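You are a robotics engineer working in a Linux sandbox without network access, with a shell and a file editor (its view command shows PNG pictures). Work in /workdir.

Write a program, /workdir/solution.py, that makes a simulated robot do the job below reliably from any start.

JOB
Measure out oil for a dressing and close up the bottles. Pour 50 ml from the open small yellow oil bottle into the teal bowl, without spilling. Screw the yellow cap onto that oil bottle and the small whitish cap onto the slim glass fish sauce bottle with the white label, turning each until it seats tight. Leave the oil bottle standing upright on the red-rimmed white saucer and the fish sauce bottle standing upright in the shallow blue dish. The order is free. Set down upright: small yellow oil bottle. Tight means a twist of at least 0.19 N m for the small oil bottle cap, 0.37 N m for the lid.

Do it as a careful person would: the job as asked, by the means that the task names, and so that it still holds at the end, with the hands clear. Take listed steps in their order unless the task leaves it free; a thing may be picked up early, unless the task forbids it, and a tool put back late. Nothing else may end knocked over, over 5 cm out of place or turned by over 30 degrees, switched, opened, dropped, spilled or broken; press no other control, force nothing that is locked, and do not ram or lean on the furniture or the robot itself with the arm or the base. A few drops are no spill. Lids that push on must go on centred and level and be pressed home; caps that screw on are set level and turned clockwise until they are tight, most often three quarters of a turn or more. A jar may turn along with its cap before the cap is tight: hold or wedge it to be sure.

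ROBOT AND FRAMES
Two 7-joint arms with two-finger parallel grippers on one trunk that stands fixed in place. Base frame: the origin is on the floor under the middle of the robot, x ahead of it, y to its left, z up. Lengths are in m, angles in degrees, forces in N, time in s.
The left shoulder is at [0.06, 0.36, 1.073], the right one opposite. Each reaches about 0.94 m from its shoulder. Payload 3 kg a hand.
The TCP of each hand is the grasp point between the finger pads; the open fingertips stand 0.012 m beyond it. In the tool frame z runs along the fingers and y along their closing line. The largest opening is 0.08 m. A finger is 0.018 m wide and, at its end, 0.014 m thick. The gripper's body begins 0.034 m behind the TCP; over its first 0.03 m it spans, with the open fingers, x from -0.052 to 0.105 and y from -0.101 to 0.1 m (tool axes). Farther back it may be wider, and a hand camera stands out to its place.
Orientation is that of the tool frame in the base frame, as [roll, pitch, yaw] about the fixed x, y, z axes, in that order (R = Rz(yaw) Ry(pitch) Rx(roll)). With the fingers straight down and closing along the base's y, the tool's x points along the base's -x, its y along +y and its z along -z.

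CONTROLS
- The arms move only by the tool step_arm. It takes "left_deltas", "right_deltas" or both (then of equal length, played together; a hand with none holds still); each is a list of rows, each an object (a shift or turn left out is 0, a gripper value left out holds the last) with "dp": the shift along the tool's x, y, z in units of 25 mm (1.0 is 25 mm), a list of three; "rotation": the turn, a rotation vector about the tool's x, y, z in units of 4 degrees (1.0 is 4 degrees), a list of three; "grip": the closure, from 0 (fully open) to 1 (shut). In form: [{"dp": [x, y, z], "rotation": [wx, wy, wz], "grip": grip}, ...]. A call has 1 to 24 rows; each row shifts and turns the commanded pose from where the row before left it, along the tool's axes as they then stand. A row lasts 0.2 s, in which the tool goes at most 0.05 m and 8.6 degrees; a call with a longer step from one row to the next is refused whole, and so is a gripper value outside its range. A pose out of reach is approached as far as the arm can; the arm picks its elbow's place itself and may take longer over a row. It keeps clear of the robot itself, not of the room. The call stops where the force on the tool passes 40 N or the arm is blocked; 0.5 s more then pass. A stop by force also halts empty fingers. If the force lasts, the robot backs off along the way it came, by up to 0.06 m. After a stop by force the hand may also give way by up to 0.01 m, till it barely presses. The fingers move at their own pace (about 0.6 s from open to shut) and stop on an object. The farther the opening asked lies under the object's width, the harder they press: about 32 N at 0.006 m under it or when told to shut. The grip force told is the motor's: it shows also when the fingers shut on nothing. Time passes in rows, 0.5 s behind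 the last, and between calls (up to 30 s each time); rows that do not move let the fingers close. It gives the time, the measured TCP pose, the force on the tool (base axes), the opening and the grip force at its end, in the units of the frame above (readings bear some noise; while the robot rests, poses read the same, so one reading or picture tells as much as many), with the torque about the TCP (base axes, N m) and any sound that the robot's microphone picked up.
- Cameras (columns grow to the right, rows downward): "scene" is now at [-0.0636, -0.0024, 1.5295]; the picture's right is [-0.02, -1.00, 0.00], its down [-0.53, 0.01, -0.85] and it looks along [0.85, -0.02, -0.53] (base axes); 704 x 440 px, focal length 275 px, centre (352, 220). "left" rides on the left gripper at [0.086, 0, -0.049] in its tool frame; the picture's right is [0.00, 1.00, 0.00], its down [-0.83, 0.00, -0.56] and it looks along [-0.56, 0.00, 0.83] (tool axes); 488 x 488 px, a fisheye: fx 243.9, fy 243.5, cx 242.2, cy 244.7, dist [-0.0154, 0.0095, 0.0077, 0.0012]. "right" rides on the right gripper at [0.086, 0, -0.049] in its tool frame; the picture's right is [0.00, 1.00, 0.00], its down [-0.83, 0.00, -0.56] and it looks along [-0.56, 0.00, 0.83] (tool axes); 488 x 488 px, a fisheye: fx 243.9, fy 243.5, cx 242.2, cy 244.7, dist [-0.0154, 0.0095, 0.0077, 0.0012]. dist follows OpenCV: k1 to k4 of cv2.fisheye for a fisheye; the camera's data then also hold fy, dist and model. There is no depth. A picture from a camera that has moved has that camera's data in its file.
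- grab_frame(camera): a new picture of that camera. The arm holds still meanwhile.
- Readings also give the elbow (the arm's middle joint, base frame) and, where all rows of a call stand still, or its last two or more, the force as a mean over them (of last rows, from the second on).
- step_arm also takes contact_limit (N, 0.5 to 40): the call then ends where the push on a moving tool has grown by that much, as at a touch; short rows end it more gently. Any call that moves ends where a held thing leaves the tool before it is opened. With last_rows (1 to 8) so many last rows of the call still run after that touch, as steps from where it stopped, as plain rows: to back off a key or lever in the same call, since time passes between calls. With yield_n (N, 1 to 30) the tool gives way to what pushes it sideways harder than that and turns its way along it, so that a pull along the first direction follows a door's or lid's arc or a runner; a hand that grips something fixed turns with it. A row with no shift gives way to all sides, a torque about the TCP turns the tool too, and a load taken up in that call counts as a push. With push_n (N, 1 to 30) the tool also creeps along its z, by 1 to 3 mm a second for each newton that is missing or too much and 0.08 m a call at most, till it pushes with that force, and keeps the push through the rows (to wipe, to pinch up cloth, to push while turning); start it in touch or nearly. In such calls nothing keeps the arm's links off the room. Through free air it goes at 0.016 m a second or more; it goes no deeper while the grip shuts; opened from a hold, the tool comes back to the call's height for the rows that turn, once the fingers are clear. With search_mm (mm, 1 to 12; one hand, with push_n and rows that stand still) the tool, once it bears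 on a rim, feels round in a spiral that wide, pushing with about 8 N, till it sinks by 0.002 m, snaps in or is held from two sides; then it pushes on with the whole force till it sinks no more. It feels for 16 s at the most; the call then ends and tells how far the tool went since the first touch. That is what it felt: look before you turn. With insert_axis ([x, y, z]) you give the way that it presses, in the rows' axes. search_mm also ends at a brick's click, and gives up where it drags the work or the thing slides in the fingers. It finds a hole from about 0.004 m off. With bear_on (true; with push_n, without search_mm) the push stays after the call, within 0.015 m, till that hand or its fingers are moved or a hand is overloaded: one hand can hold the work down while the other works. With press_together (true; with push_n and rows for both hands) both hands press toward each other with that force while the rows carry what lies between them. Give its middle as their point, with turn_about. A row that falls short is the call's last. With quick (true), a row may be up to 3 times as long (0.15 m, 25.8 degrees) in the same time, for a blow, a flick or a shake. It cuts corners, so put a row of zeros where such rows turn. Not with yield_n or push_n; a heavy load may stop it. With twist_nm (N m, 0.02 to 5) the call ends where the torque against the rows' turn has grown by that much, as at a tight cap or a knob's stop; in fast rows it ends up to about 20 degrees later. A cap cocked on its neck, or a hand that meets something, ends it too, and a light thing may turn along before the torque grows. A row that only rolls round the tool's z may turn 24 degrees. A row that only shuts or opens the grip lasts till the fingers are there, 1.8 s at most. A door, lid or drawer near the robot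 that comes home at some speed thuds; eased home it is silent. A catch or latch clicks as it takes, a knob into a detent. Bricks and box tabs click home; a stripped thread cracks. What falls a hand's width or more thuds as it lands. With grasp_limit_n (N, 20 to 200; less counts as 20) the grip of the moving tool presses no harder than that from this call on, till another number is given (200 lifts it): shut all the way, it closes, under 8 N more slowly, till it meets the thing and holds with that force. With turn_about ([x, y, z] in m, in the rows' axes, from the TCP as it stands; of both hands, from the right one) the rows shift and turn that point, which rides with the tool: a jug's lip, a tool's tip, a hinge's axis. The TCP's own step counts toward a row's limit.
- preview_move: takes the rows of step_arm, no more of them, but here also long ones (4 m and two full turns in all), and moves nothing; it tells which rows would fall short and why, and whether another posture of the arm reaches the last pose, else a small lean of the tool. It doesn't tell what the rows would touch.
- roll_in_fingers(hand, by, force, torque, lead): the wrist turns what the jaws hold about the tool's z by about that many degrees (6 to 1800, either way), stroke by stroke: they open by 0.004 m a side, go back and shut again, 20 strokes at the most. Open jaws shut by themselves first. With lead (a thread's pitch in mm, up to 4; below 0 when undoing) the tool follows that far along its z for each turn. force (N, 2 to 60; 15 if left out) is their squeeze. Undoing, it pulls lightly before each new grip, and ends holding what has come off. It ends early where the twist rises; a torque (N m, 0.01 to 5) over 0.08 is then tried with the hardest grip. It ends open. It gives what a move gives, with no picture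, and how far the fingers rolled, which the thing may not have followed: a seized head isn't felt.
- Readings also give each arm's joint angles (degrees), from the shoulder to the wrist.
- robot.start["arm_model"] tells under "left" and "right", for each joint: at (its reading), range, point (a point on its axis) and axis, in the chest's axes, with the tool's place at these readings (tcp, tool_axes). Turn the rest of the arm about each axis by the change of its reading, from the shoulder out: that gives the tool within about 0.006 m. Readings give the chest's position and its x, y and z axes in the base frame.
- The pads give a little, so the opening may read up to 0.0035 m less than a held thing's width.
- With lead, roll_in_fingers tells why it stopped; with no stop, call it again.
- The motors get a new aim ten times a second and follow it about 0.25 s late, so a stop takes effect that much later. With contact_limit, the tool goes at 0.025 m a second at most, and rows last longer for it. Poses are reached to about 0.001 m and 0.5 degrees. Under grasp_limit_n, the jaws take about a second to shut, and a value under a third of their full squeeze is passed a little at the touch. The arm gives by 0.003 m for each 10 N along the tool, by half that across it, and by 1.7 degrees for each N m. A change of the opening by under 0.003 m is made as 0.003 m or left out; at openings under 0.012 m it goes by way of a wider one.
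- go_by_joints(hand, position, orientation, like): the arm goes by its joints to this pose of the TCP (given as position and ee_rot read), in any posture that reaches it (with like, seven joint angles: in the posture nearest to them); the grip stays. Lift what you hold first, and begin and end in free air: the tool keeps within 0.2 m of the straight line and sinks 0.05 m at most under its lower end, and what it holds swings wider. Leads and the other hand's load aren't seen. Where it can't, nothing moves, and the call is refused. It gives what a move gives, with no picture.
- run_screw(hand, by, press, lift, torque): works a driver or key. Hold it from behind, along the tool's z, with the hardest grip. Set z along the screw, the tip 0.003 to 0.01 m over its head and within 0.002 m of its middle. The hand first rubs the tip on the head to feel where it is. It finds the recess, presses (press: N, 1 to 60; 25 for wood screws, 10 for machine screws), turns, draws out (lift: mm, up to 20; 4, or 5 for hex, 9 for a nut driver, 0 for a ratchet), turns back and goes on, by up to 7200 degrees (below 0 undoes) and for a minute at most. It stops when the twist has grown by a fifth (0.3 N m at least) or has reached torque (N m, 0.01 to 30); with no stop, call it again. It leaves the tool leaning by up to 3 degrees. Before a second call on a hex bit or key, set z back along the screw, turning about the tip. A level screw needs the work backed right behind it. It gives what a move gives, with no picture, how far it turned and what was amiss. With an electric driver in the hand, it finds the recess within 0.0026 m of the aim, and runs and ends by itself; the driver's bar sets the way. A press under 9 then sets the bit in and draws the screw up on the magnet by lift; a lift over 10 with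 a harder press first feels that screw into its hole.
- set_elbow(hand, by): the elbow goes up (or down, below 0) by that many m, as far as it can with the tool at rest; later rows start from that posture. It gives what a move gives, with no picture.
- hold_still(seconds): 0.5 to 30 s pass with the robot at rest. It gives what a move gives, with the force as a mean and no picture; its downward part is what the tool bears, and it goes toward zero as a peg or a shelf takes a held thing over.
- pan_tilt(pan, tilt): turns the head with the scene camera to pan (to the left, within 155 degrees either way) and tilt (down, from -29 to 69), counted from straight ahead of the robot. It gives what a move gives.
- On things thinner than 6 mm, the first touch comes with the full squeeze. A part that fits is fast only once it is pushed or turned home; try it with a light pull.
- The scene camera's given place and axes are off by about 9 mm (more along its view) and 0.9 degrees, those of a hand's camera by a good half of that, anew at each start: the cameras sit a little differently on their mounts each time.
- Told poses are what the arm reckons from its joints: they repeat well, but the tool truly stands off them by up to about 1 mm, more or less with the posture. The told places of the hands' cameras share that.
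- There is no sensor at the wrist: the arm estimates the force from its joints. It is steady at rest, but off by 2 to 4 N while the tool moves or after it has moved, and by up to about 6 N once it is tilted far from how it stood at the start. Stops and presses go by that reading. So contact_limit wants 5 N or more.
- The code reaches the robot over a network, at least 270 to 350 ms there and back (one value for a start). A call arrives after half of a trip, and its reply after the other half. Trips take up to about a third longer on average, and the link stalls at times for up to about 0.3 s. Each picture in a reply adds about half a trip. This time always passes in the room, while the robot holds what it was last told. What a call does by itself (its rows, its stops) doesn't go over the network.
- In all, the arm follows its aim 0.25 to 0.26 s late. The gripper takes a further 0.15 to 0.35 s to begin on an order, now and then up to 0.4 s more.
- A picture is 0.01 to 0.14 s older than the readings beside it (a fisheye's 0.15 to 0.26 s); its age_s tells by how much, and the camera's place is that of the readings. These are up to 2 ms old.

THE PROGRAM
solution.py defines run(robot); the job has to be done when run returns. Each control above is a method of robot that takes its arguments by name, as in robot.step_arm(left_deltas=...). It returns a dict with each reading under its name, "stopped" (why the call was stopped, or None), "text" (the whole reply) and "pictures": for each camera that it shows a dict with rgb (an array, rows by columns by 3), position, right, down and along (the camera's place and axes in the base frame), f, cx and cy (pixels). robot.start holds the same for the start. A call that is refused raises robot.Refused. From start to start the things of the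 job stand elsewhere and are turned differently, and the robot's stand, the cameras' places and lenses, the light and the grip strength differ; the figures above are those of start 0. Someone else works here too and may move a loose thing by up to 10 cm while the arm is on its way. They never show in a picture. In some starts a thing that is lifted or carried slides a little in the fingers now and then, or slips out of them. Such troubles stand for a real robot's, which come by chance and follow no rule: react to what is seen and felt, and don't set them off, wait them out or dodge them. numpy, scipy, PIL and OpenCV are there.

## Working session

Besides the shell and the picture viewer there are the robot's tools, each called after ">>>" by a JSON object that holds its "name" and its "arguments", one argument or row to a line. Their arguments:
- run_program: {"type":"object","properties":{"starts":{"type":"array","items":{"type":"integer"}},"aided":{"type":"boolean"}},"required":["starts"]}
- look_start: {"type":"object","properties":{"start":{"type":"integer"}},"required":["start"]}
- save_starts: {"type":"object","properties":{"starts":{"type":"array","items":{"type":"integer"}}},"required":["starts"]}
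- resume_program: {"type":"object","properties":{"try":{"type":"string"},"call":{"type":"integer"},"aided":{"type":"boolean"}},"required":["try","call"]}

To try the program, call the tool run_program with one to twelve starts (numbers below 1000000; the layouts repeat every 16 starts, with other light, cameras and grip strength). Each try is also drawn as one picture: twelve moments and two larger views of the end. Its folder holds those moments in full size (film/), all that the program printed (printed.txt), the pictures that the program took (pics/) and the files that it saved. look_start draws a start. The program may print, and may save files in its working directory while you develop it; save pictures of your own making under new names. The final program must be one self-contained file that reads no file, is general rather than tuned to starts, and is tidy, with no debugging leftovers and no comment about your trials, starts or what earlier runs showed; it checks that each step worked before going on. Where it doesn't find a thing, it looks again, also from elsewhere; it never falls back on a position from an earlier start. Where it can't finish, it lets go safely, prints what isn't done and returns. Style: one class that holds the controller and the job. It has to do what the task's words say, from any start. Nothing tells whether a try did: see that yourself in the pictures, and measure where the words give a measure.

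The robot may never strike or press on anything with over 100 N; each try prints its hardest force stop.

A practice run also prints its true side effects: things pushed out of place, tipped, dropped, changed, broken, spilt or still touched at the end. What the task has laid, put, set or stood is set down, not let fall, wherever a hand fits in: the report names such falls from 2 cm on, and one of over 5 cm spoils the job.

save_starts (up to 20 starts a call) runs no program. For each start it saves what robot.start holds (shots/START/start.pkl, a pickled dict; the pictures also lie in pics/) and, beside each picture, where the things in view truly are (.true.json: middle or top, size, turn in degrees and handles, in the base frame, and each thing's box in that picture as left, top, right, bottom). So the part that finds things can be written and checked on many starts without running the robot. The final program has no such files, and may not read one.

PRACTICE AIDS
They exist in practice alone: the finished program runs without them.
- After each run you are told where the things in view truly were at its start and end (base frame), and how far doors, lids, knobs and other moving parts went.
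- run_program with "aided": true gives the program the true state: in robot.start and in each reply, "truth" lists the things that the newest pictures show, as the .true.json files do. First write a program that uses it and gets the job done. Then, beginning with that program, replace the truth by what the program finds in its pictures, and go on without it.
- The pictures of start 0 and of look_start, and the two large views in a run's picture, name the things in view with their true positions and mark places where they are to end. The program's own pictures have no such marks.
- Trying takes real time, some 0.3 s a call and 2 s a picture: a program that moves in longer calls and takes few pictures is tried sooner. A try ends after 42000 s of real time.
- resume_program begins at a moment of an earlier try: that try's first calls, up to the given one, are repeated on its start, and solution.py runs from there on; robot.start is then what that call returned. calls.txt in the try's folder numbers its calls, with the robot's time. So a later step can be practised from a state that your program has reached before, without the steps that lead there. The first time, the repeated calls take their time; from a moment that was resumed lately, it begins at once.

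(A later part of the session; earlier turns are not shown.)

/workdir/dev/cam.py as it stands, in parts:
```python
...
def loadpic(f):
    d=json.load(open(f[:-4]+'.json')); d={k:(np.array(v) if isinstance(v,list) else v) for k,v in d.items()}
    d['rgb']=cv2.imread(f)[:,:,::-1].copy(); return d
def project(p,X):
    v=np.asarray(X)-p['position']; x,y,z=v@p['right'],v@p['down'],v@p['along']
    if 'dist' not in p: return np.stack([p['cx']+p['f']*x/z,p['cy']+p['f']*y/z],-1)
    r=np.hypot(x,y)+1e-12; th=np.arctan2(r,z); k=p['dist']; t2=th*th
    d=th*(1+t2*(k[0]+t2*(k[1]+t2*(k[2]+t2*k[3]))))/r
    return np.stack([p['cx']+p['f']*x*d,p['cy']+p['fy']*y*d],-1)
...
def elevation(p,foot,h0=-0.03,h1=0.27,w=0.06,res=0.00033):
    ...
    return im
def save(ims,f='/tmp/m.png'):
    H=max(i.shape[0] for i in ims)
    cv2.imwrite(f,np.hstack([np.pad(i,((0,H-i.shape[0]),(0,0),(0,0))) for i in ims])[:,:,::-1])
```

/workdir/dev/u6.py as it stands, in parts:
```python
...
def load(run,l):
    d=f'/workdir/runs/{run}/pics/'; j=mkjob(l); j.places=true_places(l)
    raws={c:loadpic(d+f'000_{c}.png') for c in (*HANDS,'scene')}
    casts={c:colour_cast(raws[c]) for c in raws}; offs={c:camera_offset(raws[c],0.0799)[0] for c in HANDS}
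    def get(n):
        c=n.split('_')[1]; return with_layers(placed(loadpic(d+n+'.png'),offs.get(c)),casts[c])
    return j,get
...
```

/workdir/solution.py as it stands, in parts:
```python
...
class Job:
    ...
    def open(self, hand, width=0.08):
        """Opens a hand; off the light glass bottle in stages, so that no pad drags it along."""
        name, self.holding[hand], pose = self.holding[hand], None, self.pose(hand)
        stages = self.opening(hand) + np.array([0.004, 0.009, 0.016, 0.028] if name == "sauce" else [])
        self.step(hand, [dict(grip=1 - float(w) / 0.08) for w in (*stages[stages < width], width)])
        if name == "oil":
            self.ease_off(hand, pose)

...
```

>>> {"name": "run_program", "arguments": {
  "starts": [812,897,899,900,902,904,905,906,907,908,909,911]
}}

```text
start 812: the program ran to its end; ended at 769 s after 535 calls; force stops 0; side effects: none; picture: runs/051_start812/film.png
truly, at the start (base frame, m): fish sauce bottle middle [0.692, 0.032, 1.004], turned 142.0 degrees; shallow dish middle [0.76, -0.235, 0.935], turned 16.0 degrees; small oil bottle middle [0.665, 0.138, 1.043], turned 145.0 degrees; cheese bowl middle [0.797, 0.062, 0.948], turned -86.0 degrees; saucer middle [0.861, 0.402, 0.927], turned -8.0 degrees; small oil bottle cap middle [0.655, 0.249, 0.927], turned -86.0 degrees; lid middle [0.636, -0.083, 0.929], turned -86.0 degrees
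truly, at the end (base frame, m): fish sauce bottle middle [0.761, -0.237, 1.008], turned 128.0 degrees; shallow dish middle [0.76, -0.235, 0.935], turned 16.0 degrees; small oil bottle middle [0.859, 0.403, 1.047], turned 159.0 degrees; cheese bowl middle [0.797, 0.062, 0.948], turned -86.0 degrees; saucer middle [0.861, 0.402, 0.927], turned -8.0 degrees; lid middle [0.761, -0.237, 1.087], turned 148.0 degrees; small oil bottle cap middle [0.859, 0.403, 1.166], turned 119.0 degrees
truly, parts that move: igniter button slides from 0 (shut) to 4 (open) mm: -0 at the start, -0 to -0 on the way, -0 at the end; blender pulse button slides from 0 (shut) to 4 (open) mm: -0 at the start, -0 to -0 on the way, -0 at the end; blender high button slides from 0 (shut) to 4 (open) mm: -0 at the start, -0 to -0 on the way, -0 at the end; blender medium button slides from 0 (shut) to 4 (open) mm: -0 at the start, -0 to -0 on the way, -0 at the end; blender low button slides from 0 (shut) to 4 (open) mm: -0 at the start, -0 to -0 on the way, -0 at the end; blender off button slides from 0 (shut) to 4 (open) mm: -0 at the start, -0 to -0 on the way, -0 at the end; blender rotor turns from 0 (shut) to 360 (open) degrees: -0 at the start, -0 to -0 on the way, -0 at the end; back left burner knob turns from 0 (shut) to 180 (open) degrees: 0 at the start, 0 to 0 on the way, 0 at the end
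Trouble: the oil bottle slid in the fingers.
About 49 ml of oil are in the bowl.

start 897: the program ran to its end; ended at 780 s after 531 calls; force stops 0; side effects: none; picture: runs/051_start897/film.png
truly, at the start (base frame, m): fish sauce bottle middle [0.623, -0.043, 1.004], turned 110.0 degrees; shallow dish middle [0.687, -0.32, 0.935], turned 140.0 degrees; small oil bottle middle [0.835, 0.169, 1.043], turned 11.0 degrees; cheese bowl middle [0.844, -0.04, 0.948], turned -95.0 degrees; saucer middle [0.843, 0.361, 0.927], turned -127.0 degrees; lid middle [0.662, -0.159, 0.929], turned -95.0 degrees
truly, at the end (base frame, m): fish sauce bottle middle [0.69, -0.316, 1.008], turned 77.0 degrees; shallow dish middle [0.687, -0.32, 0.935], turned 140.0 degrees; small oil bottle middle [0.844, 0.364, 1.047], turned 0.0 degrees; cheese bowl middle [0.844, -0.04, 0.948], turned -95.0 degrees; saucer middle [0.843, 0.361, 0.927], turned -127.0 degrees; lid middle [0.69, -0.316, 1.087], turned 91.0 degrees; small oil bottle cap middle [0.844, 0.364, 1.166], turned -153.0 degrees
truly, parts that move: igniter button slides from 0 (shut) to 4 (open) mm: -0 at the start, -0 to -0 on the way, -0 at the end; back left burner knob turns from 0 (shut) to 180 (open) degrees: 0 at the start, 0 to 0 on the way, 0 at the end; front left burner knob turns from 0 (shut) to 180 (open) degrees: 0 at the start, 0 to 0 on the way, 0 at the end; oven knob turns from 0 (shut) to 240 (open) degrees: 0 at the start, 0 to 0 on the way, 0 at the end; blender pulse button slides from 0 (shut) to 4 (open) mm: -0 at the start, -0 to -0 on the way, -0 at the end; blender high button slides from 0 (shut) to 4 (open) mm: -0 at the start, -0 to -0 on the way, -0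 at the end; blender medium button slides from 0 (shut) to 4 (open) mm: -0 at the start, -0 to -0 on the way, -0 at the end; blender low button slides from 0 (shut) to 4 (open) mm: -0 at the start, -0 to -0 on the way, -0 at the end
Trouble: the sauce cap didn't go over the bottle's mouth.
About 48 ml of oil are in the bowl.

start 899: the program ran to its end; ended at 716 s after 476 calls; force stops 1, the hardest at 40 N; side effects: none; picture: runs/051_start899/film.png
truly, at the start (base frame, m): fish sauce bottle middle [0.815, -0.049, 1.004], turned -98.0 degrees; shallow dish middle [0.888, -0.236, 0.935], turned -27.0 degrees; small oil bottle middle [0.687, 0.14, 1.043], turned 96.0 degrees; cheese bowl middle [0.86, 0.06, 0.948], turned -84.0 degrees; saucer middle [0.924, 0.457, 0.927], turned 115.0 degrees
truly, at the end (base frame, m): fish sauce bottle middle [0.891, -0.233, 1.008], turned -127.0 degrees; shallow dish middle [0.888, -0.236, 0.935], turned -27.0 degrees; small oil bottle middle [0.924, 0.459, 1.047], turned 129.0 degrees; cheese bowl middle [0.86, 0.06, 0.948], turned -84.0 degrees; saucer middle [0.924, 0.457, 0.927], turned 115.0 degrees
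truly, parts that move: blender pulse button slides from 0 (shut) to 4 (open) mm: -0 at the start, -0 to -0 on the way, -0 at the end; blender high button slides from 0 (shut) to 4 (open) mm: -0 at the start, -0 to -0 on the way, -0 at the end; blender medium button slides from 0 (shut) to 4 (open) mm: -0 at the start, -0 to -0 on the way, -0 at the end; blender low button slides from 0 (shut) to 4 (open) mm: -0 at the start, -0 to -0 on the way, -0 at the end; blender rotor turns from 0 (shut) to 360 (open) degrees: -0 at the start, -0 to -0 on the way, -0 at the end; blender off button slides from 0 (shut) to 4 (open) mm: -0 at the start, -0 to -0 on the way, -0 at the end; igniter button slides from 0 (shut) to 4 (open) mm: -0 at the start, -0 to -0 on the way, -0 at the end; back left burner knob turns from 0 (shut) to 180 (open) degrees: 0 at the start, 0 to 0 on the way, 0 at the end
About 50 ml of oil are in the bowl.

start 900: the program ran to its end; ended at 832 s after 572 calls; force stops 0; side effects: none; picture: runs/051_start900/film.png
truly, at the start (base frame, m): fish sauce bottle middle [0.625, -0.229, 1.004], turned -83.0 degrees; shallow dish middle [0.814, -0.202, 0.935], turned 130.0 degrees; small oil bottle middle [0.787, 0.185, 1.043], turned -78.0 degrees; cheese bowl middle [0.807, 0.047, 0.948], turned -86.0 degrees; saucer middle [0.624, 0.559, 0.927], turned 38.0 degrees
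truly, at the end (base frame, m): fish sauce bottle middle [0.812, -0.198, 1.008], turned -99.0 degrees; shallow dish middle [0.814, -0.202, 0.935], turned 130.0 degrees; small oil bottle middle [0.623, 0.56, 1.047], turned -81.0 degrees; cheese bowl middle [0.807, 0.047, 0.948], turned -86.0 degrees; saucer middle [0.624, 0.559, 0.927], turned 38.0 degrees; small oil bottle cap middle [0.623, 0.56, 1.166], turned -157.0 degrees
truly, parts that move: igniter button slides from 0 (shut) to 4 (open) mm: -0 at the start, -0 to -0 on the way, -0 at the end; back left burner knob turns from 0 (shut) to 180 (open) degrees: 0 at the start, 0 to 0 on the way, 0 at the end; front left burner knob turns from 0 (shut) to 180 (open) degrees: 0 at the start, 0 to 0 on the way, 0 at the end; blender pulse button slides from 0 (shut) to 4 (open) mm: -0 at the start, -0 to -0 on the way, -0 at the end; blender high button slides from 0 (shut) to 4 (open) mm: -0 at the start, -0 to -0 on the way, -0 at the end; blender medium button slides from 0 (shut) to 4 (open) mm: -0 at the start, -0 to -0 on the way, -0 at the end; blender low button slides from 0 (shut) to 4 (open) mm: -0 at the start, -0 to -0 on the way, -0 at the end; blender off button slides from 0 (shut) to 4 (open) mm: -0 at the start, -0 to -0 on the way, -0 at the end
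Trouble: the oil bottle slid in the fingers.
Trouble: the oil bottle slid in the fingers.
About 49 ml of oil are in the bowl.

start 902: the program ran to its end; ended at 665 s after 438 calls; force stops 0; side effects: none; picture: runs/051_start902/film.png
truly, at the start (base frame, m): fish sauce bottle middle [0.632, 0.05, 1.004], turned -89.0 degrees; shallow dish middle [0.783, -0.232, 0.935], turned 146.0 degrees; small oil bottle middle [0.817, 0.132, 1.043], turned -73.0 degrees; cheese bowl middle [0.825, -0.045, 0.948], turned 86.0 degrees; saucer middle [0.797, 0.45, 0.927], turned 89.0 degrees; lid middle [0.639, -0.143, 0.929], turned -91.0 degrees
truly, at the end (base frame, m): fish sauce bottle middle [0.786, -0.229, 1.008], turned -124.0 degrees; shallow dish middle [0.783, -0.232, 0.935], turned 146.0 degrees; small oil bottle middle [0.798, 0.451, 1.047], turned -67.0 degrees; cheese bowl middle [0.825, -0.045, 0.948], turned 86.0 degrees; saucer middle [0.797, 0.45, 0.927], turned 89.0 degrees; small oil bottle cap middle [0.798, 0.451, 1.166], turned -165.0 degrees
truly, parts that move: igniter button slides from 0 (shut) to 4 (open) mm: -0 at the start, -0 to -0 on the way, -0 at the end; back left burner knob turns from 0 (shut) to 180 (open) degrees: 0 at the start, 0 to 0 on the way, 0 at the end; blender pulse button slides from 0 (shut) to 4 (open) mm: -0 at the start, -0 to -0 on the way, -0 at the end; blender high button slides from 0 (shut) to 4 (open) mm: -0 at the start, -0 to -0 on the way, -0 at the end; blender medium button slides from 0 (shut) to 4 (open) mm: -0 at the start, -0 to -0 on the way, -0 at the end; blender low button slides from 0 (shut) to 4 (open) mm: -0 at the start, -0 to -0 on the way, -0 at the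 end; blender off button slides from 0 (shut) to 4 (open) mm: -0 at the start, -0 to -0 on the way, -0 at the end; blender rotor turns from 0 (shut) to 360 (open) degrees: -0 at the start, -0 to -0 on the way, -0 at the end
Trouble: the oil bottle slid in the fingers.
About 48 ml of oil are in the bowl.

start 904: the program ran to its end; ended at 1071 s after 736 calls; force stops 0; side effects: none; picture: runs/051_start904/film.png
truly, at the start (base frame, m): fish sauce bottle middle [0.686, -0.105, 1.004], turned 26.0 degrees; shallow dish middle [0.783, -0.289, 0.935], turned 154.0 degrees; small oil bottle middle [0.626, 0.108, 1.043], turned -147.0 degrees; cheese bowl middle [0.788, 0.114, 0.948], turned -71.0 degrees; saucer middle [0.844, 0.508, 0.927], turned 178.0 degrees; lid middle [0.614, -0.123, 0.929], turned -92.0 degrees; small oil bottle cap middle [0.664, 0.206, 0.927], turned -92.0 degrees
truly, at the end (base frame, m): fish sauce bottle middle [0.785, -0.289, 1.008], turned 1.0 degrees; shallow dish middle [0.783, -0.289, 0.935], turned 154.0 degrees; small oil bottle middle [0.843, 0.509, 1.047], turned -136.0 degrees; cheese bowl middle [0.788, 0.114, 0.948], turned -71.0 degrees; saucer middle [0.844, 0.508, 0.927], turned 178.0 degrees; small oil bottle cap middle [0.843, 0.509, 1.166], turned 152.0 degrees; lid middle [0.785, -0.289, 1.087], turned -119.0 degrees
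truly, parts that move: blender pulse button slides from 0 (shut) to 4 (open) mm: -0 at the start, -0 to -0 on the way, -0 at the end; blender high button slides from 0 (shut) to 4 (open) mm: -0 at the start, -0 to -0 on the way, -0 at the end; blender medium button slides from 0 (shut) to 4 (open) mm: -0 at the start, -0 to -0 on the way, -0 at the end; blender low button slides from 0 (shut) to 4 (open) mm: -0 at the start, -0 to -0 on the way, -0 at the end; blender off button slides from 0 (shut) to 4 (open) mm: -0 at the start, -0 to -0 on the way, -0 at the end; blender rotor turns from 0 (shut) to 360 (open) degrees: -0 at the start, -0 to -0 on the way, -0 at the end; igniter button slides from 0 (shut) to 4 (open) mm: -0 at the start, -0 to -0 on the way, -0 at the end; back left burner knob turns from 0 (shut) to 180 (open) degrees: 0 at the start, 0 to 0 on the way, 0 at the end
Trouble: the oil bottle slid in the fingers.
Trouble: the oil bottle slid in the fingers.
Trouble: the sauce cap slipped out of the right hand.
Trouble: the sauce cap lies the other way up.
About 49 ml of oil are in the bowl.

start 905: the program ran to its end; ended at 707 s after 469 calls; force stops 0; side effects: none; picture: runs/051_start905/film.png
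truly, at the start (base frame, m): fish sauce bottle middle [0.623, -0.084, 1.004], turned 26.0 degrees; shallow dish middle [0.77, -0.355, 0.935], turned -49.0 degrees; small oil bottle middle [0.794, 0.109, 1.043], turned -140.0 degrees; cheese bowl middle [0.772, -0.082, 0.948], turned -85.0 degrees; saucer middle [0.722, 0.475, 0.927], turned 86.0 degrees
truly, at the end (base frame, m): fish sauce bottle middle [0.774, -0.354, 1.008], turned 3.0 degrees; shallow dish middle [0.77, -0.355, 0.935], turned -49.0 degrees; small oil bottle middle [0.723, 0.477, 1.047], turned -151.0 degrees; cheese bowl middle [0.772, -0.082, 0.948], turned -85.0 degrees; saucer middle [0.722, 0.475, 0.927], turned 86.0 degrees; small oil bottle cap middle [0.723, 0.477, 1.166], turned 75.0 degrees; lid middle [0.774, -0.354, 1.087], turned -151.0 degrees
truly, parts that move: igniter button slides from 0 (shut) to 4 (open) mm: -0 at the start, -0 to -0 on the way, -0 at the end; back left burner knob turns from 0 (shut) to 180 (open) degrees: 0 at the start, 0 to 0 on the way, 0 at the end; front left burner knob turns from 0 (shut) to 180 (open) degrees: 0 at the start, 0 to 0 on the way, 0 at the end; blender pulse button slides from 0 (shut) to 4 (open) mm: -0 at the start, -0 to -0 on the way, -0 at the end; blender high button slides from 0 (shut) to 4 (open) mm: -0 at the start, -0 to -0 on the way, -0 at the end; blender medium button slides from 0 (shut) to 4 (open) mm: -0 at the start, -0 to -0 on the way, -0 at the end; blender low button slides from 0 (shut) to 4 (open) mm: -0 at the start, -0 to -0 on the way, -0 at the end; blender off button slides from 0 (shut) to 4 (open) mm: -0 at the start, -0 to -0 on the way, -0 at the end
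About 49 ml of oil are in the bowl.

start 906: the program ran to its end; ended at 910 s after 586 calls; force stops 0; side effects: none; picture: runs/051_start906/film.png
truly, at the start (base frame, m): fish sauce bottle middle [0.568, 0.352, 1.004], turned -53.0 degrees; shallow dish middle [0.759, 0.218, 0.935], turned -89.0 degrees; small oil bottle middle [0.581, 0.652, 1.043], turned -55.0 degrees; cheese bowl middle [0.721, 0.509, 0.948], turned 35.0 degrees; saucer middle [0.497, 0.948, 0.927], turned -34.0 degrees
truly, at the end (base frame, m): fish sauce bottle middle [0.76, 0.222, 1.008], turned -68.0 degrees; shallow dish middle [0.759, 0.218, 0.935], turned -89.0 degrees; small oil bottle middle [0.495, 0.951, 1.047], turned 5.0 degrees; cheese bowl middle [0.721, 0.509, 0.948], turned 35.0 degrees; saucer middle [0.497, 0.948, 0.927], turned -34.0 degrees; small oil bottle cap middle [0.495, 0.951, 1.166], turned 168.0 degrees
truly, parts that move: igniter button slides from 0 (shut) to 4 (open) mm: -0 at the start, -0 to -0 on the way, -0 at the end; back left burner knob turns from 0 (shut) to 180 (open) degrees: 0 at the start, 0 to 0 on the way, 0 at the end; blender pulse button slides from 0 (shut) to 4 (open) mm: -0 at the start, -0 to -0 on the way, -0 at the end; blender high button slides from 0 (shut) to 4 (open) mm: -0 at the start, -0 to -0 on the way, -0 at the end; blender medium button slides from 0 (shut) to 4 (open) mm: -0 at the start, -0 to -0 on the way, -0 at the end; blender rotor turns from 0 (shut) to 360 (open) degrees: -0 at the start, -0 to -0 on the way, -0 at the end; blender low button slides from 0 (shut) to 4 (open) mm: -0 at the start, -0 to -0 on the way, -0 at the end; blender off button slides from 0 (shut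) to 4 (open) mm: -0 at the start, -0 to -0 on the way, -0 at the end
About 50 ml of oil are in the bowl.

start 907: the program ran to its end; ended at 1223 s after 718 calls; force stops 0; side effects: none; picture: runs/051_start907/film.png
truly, at the start (base frame, m): fish sauce bottle middle [0.509, 0.324, 1.004], turned -96.0 degrees; shallow dish middle [0.798, 0.268, 0.935], turned -128.0 degrees; small oil bottle middle [0.49, 0.625, 1.043], turned -9.0 degrees; cheese bowl middle [0.655, 0.391, 0.948], turned 121.0 degrees; saucer middle [0.49, 0.842, 0.927], turned -64.0 degrees; tall tub lid middle [0.695, 0.708, 1.196], turned -50.0 degrees
truly, at the end (base frame, m): fish sauce bottle middle [0.802, 0.273, 1.008], turned -132.0 degrees; shallow dish middle [0.798, 0.268, 0.935], turned -128.0 degrees; small oil bottle middle [0.49, 0.844, 1.047], turned 93.0 degrees; cheese bowl middle [0.655, 0.391, 0.948], turned 121.0 degrees; saucer middle [0.49, 0.842, 0.927], turned -64.0 degrees; small oil bottle cap middle [0.49, 0.844, 1.166], turned -169.0 degrees; tall tub lid middle [0.695, 0.708, 1.196], turned -50.0 degrees
truly, parts that move: back left burner knob turns from 0 (shut) to 180 (open) degrees: 0 at the start, 0 to 0 on the way, 0 at the end; front left burner knob turns from 0 (shut) to 180 (open) degrees: 0 at the start, 0 to 0 on the way, 0 at the end; igniter button slides from 0 (shut) to 4 (open) mm: -0 at the start, -0 to -0 on the way, -0 at the end; blender pulse button slides from 0 (shut) to 4 (open) mm: -0 at the start, -0 to -0 on the way, -0 at the end; blender high button slides from 0 (shut) to 4 (open) mm: -0 at the start, -0 to -0 on the way, -0 at the end; blender medium button slides from 0 (shut) to 4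 (open) mm: -0 at the start, -0 to -0 on the way, -0 at the end; blender low button slides from 0 (shut) to 4 (open) mm: -0 at the start, -0 to -0 on the way, -0 at the end; blender rotor turns from 0 (shut) to 360 (open) degrees: -0 at the start, -0 to -0 on the way, -0 at the end
Trouble: the oil bottle slid in the fingers.
About 50 ml of oil are in the bowl.

start 908: the program ran to its end; ended at 767 s after 505 calls; force stops 0; side effects: none; picture: runs/051_start908/film.png
truly, at the start (base frame, m): fish sauce bottle middle [0.692, 0.032, 1.004], turned 142.0 degrees; shallow dish middle [0.76, -0.235, 0.935], turned 16.0 degrees; small oil bottle middle [0.665, 0.138, 1.043], turned 145.0 degrees; cheese bowl middle [0.797, 0.062, 0.948], turned -86.0 degrees; saucer middle [0.861, 0.402, 0.927], turned -8.0 degrees; lid middle [0.636, -0.083, 0.929], turned -86.0 degrees
truly, at the end (base frame, m): fish sauce bottle middle [0.76, -0.234, 1.008], turned 127.0 degrees; shallow dish middle [0.76, -0.235, 0.935], turned 16.0 degrees; small oil bottle middle [0.86, 0.403, 1.047], turned 175.0 degrees; cheese bowl middle [0.797, 0.062, 0.948], turned -86.0 degrees; saucer middle [0.861, 0.402, 0.927], turned -8.0 degrees; lid middle [0.76, -0.234, 1.087], turned 144.0 degrees; small oil bottle cap middle [0.86, 0.403, 1.166], turned -112.0 degrees
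truly, parts that move: blender pulse button slides from 0 (shut) to 4 (open) mm: -0 at the start, -0 to -0 on the way, -0 at the end; blender high button slides from 0 (shut) to 4 (open) mm: -0 at the start, -0 to -0 on the way, -0 at the end; blender medium button slides from 0 (shut) to 4 (open) mm: -0 at the start, -0 to -0 on the way, -0 at the end; blender rotor turns from 0 (shut) to 360 (open) degrees: -0 at the start, -0 to -0 on the way, -0 at the end; blender low button slides from 0 (shut) to 4 (open) mm: -0 at the start, -0 to -0 on the way, -0 at the end; blender off button slides from 0 (shut) to 4 (open) mm: -0 at the start, -0 to -0 on the way, -0 at the end; back left burner knob turns from 0 (shut) to 180 (open) degrees: 0 at the start, 0 to 0 on the way, 0 at the end; front left burner knob turns from 0 (shut) to 180 (open) degrees: 0 at the start, 0 to 0 on the way, 0 at the end
About 51 ml of oil are in the bowl.

start 909: the program ran to its end; ended at 1037 s after 620 calls; force stops 0; side effects: none; picture: runs/051_start909/film.png
truly, at the start (base frame, m): fish sauce bottle middle [0.586, -0.214, 1.004], turned 2.0 degrees; shallow dish middle [0.763, -0.315, 0.935], turned 21.0 degrees; small oil bottle middle [0.785, 0.052, 1.043], turned 4.0 degrees; cheese bowl middle [0.69, -0.083, 0.948], turned 154.0 degrees; saucer middle [0.671, 0.412, 0.927], turned 165.0 degrees; lid middle [0.636, -0.196, 0.929], turned -93.0 degrees
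truly, at the end (base frame, m): fish sauce bottle middle [0.765, -0.313, 1.008], turned -30.0 degrees; shallow dish middle [0.763, -0.315, 0.935], turned 21.0 degrees; small oil bottle middle [0.671, 0.414, 1.047], turned 14.0 degrees; cheese bowl middle [0.69, -0.083, 0.948], turned 154.0 degrees; saucer middle [0.671, 0.412, 0.927], turned 165.0 degrees; small oil bottle cap middle [0.671, 0.414, 1.166], turned -153.0 degrees; lid middle [0.765, -0.313, 1.087], turned 62.0 degrees
truly, parts that move: blender pulse button slides from 0 (shut) to 4 (open) mm: -0 at the start, -0 to -0 on the way, -0 at the end; blender high button slides from 0 (shut) to 4 (open) mm: -0 at the start, -0 to -0 on the way, -0 at the end; blender medium button slides from 0 (shut) to 4 (open) mm: -0 at the start, -0 to -0 on the way, -0 at the end; blender low button slides from 0 (shut) to 4 (open) mm: -0 at the start, -0 to -0 on the way, -0 at the end; blender off button slides from 0 (shut) to 4 (open) mm: -0 at the start, -0 to -0 on the way, -0 at the end; blender rotor turns from 0 (shut) to 360 (open) degrees: -0 at the start, -0 to -0 on the way, -0 at the end; igniter button slides from 0 (shut) to 4 (open) mm: -0 at the start, -0 to -0 on the way, -0 at the end; back left burner knob turns from 0 (shut) to 180 (open) degrees: 0 at the start, 0 to 0 on the way, 0 at the end
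Trouble: the oil bottle slid in the fingers.
About 49 ml of oil are in the bowl.

start 911: the program ran to its end; ended at 859 s after 581 calls; force stops 0; side effects: none; picture: runs/051_start911/film.png
truly, at the start (base frame, m): fish sauce bottle middle [0.659, 0.118, 1.004], turned -73.0 degrees; shallow dish middle [0.828, -0.122, 0.935], turned -170.0 degrees; small oil bottle middle [0.793, 0.232, 1.043], turned -61.0 degrees; cheese bowl middle [0.858, 0.06, 0.948], turned 17.0 degrees; saucer middle [0.705, 0.454, 0.927], turned 27.0 degrees
truly, at the end (base frame, m): fish sauce bottle middle [0.831, -0.117, 1.008], turned -92.0 degrees; shallow dish middle [0.828, -0.122, 0.935], turned -170.0 degrees; small oil bottle middle [0.703, 0.453, 1.047], turned -49.0 degrees; cheese bowl middle [0.858, 0.06, 0.948], turned 17.0 degrees; saucer middle [0.705, 0.454, 0.927], turned 27.0 degrees; small oil bottle cap middle [0.703, 0.453, 1.166], turned -160.0 degrees
truly, parts that move: igniter button slides from 0 (shut) to 4 (open) mm: -0 at the start, -0 to -0 on the way, -0 at the end; back left burner knob turns from 0 (shut) to 180 (open) degrees: 0 at the start, 0 to 0 on the way, 0 at the end; blender pulse button slides from 0 (shut) to 4 (open) mm: -0 at the start, -0 to -0 on the way, -0 at the end; blender high button slides from 0 (shut) to 4 (open) mm: -0 at the start, -0 to -0 on the way, -0 at the end; blender rotor turns from 0 (shut) to 360 (open) degrees: -0 at the start, -0 to -0 on the way, -0 at the end; blender low button slides from 0 (shut) to 4 (open) mm: -0 at the start, -0 to -0 on the way, -0 at the end; blender off button slides from 0 (shut) to 4 (open) mm: -0 at the start, -0 to -0 on the way, -0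 at the end
Trouble: the oil bottle slid in the fingers.
Trouble: the oil bottle slid in the fingers.
About 51 ml of oil are in the bowl.
```

```bash
cd /workdir/dev; python - <<'E'
import glob,json,numpy as np,cv2
from cam import *
E={812:((.761,-.237),(.859,.403)),897:((.69,-.316),(.844,.364)),899:((.891,-.233),(.924,.459)),900:((.812,-.198),(.623,.56)),902:((.786,-.229),(.798,.451)),904:((.785,-.289),(.843,.509)),905:((.774,-.354),(.723,.477)),906:((.76,.222),(.495,.951)),907:((.802,.273),(.49,.844)),908:((.76,-.234),(.86,.403)),909:((.765,-.313),(.671,.414)),911:((.831,-.117),(.703,.453))}
rows=[[],[]]
for s,ps in E.items():
    for k,(p,top) in enumerate(zip(ps,(.172,.25))):
        foot=np.r_[p,.924]; best=None
        for f in sorted(glob.glob(f'/workdir/runs/051_start{s}/pics/*_[lr]*.json')):
            d=json.load(open(f)); v=foot+[0,0,top]-d['position']; n=np.linalg.norm(v)
            if n<0.2 and v@d['along']/n>0.5: best=f
        im=elevation(loadpic(best[:-5]+'.png'),foot,top-.075,top+.02,.028,.00036); cv2.putText(im,str(s),(60,24),0,.55,(0,255,0),2); rows[k].append(im[:260,:154])
cv2.imwrite('/tmp/m.png',np.vstack([np.hstack(r) for r in rows])[:,:,::-1])
E
cd ..; md5sum solution.py runs/051_start911/solution.py; grep -n "print(\|open('\|pickle\|truth" solution.py
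```

```text
2ee976fe91f9bbc7f910911620f4e0d4  solution.py
2ee976fe91f9bbc7f910911620f4e0d4  runs/051_start911/solution.py
1800:                print(f"Trouble: {trouble}.")
1803:        print(f"About {self.poured:.0f} ml of oil are in the bowl.")
1805:            print("Not done:", {"pour": "pouring the oil", "cap": f"screwing the cap tight on the {TITLE[name]}",
```

View /tmp/m.png

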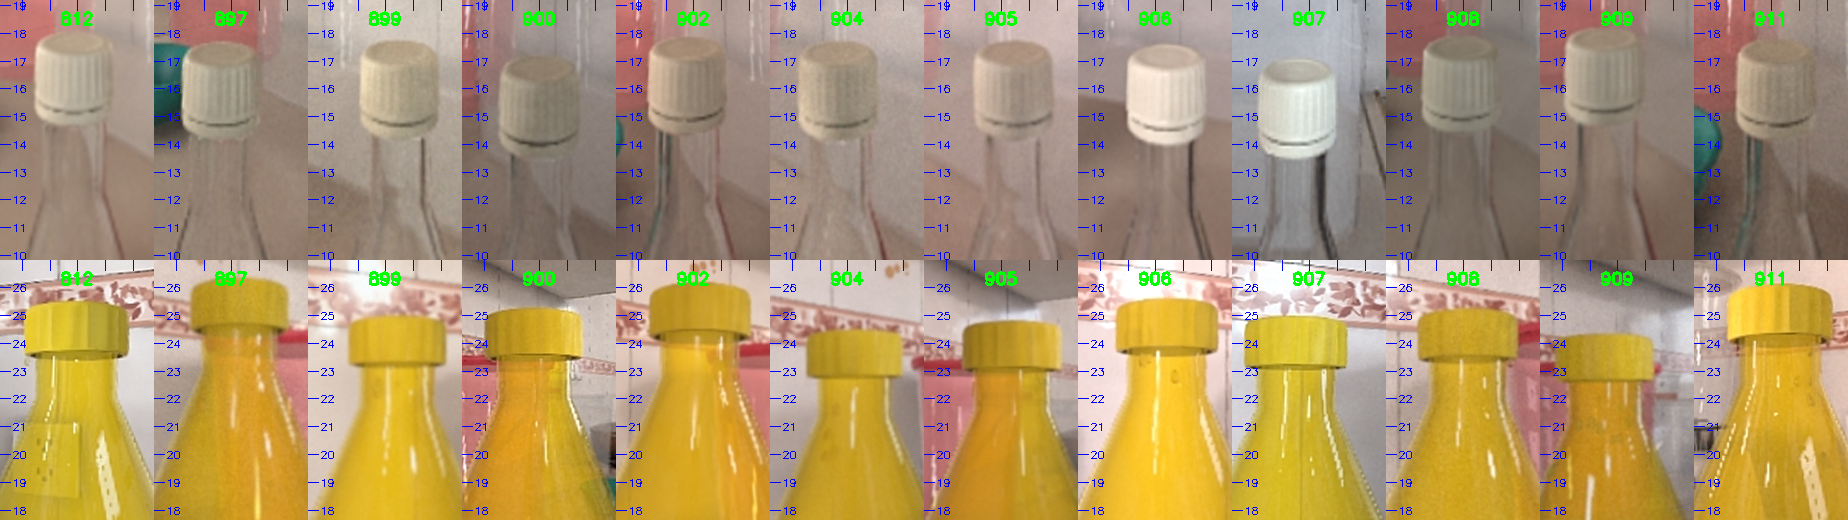

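View /workdir/runs/051_start899/film.png

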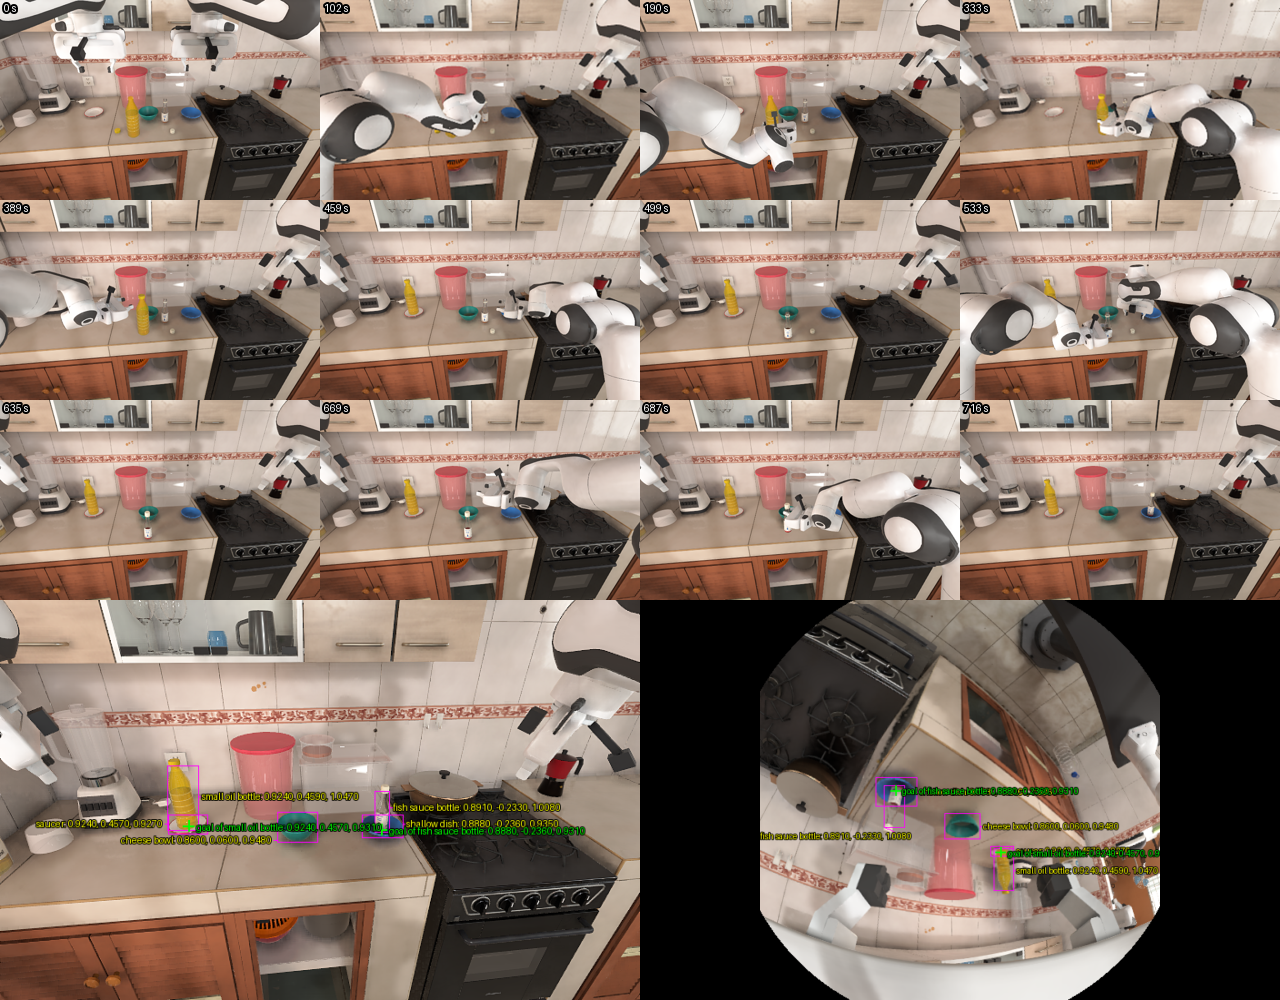

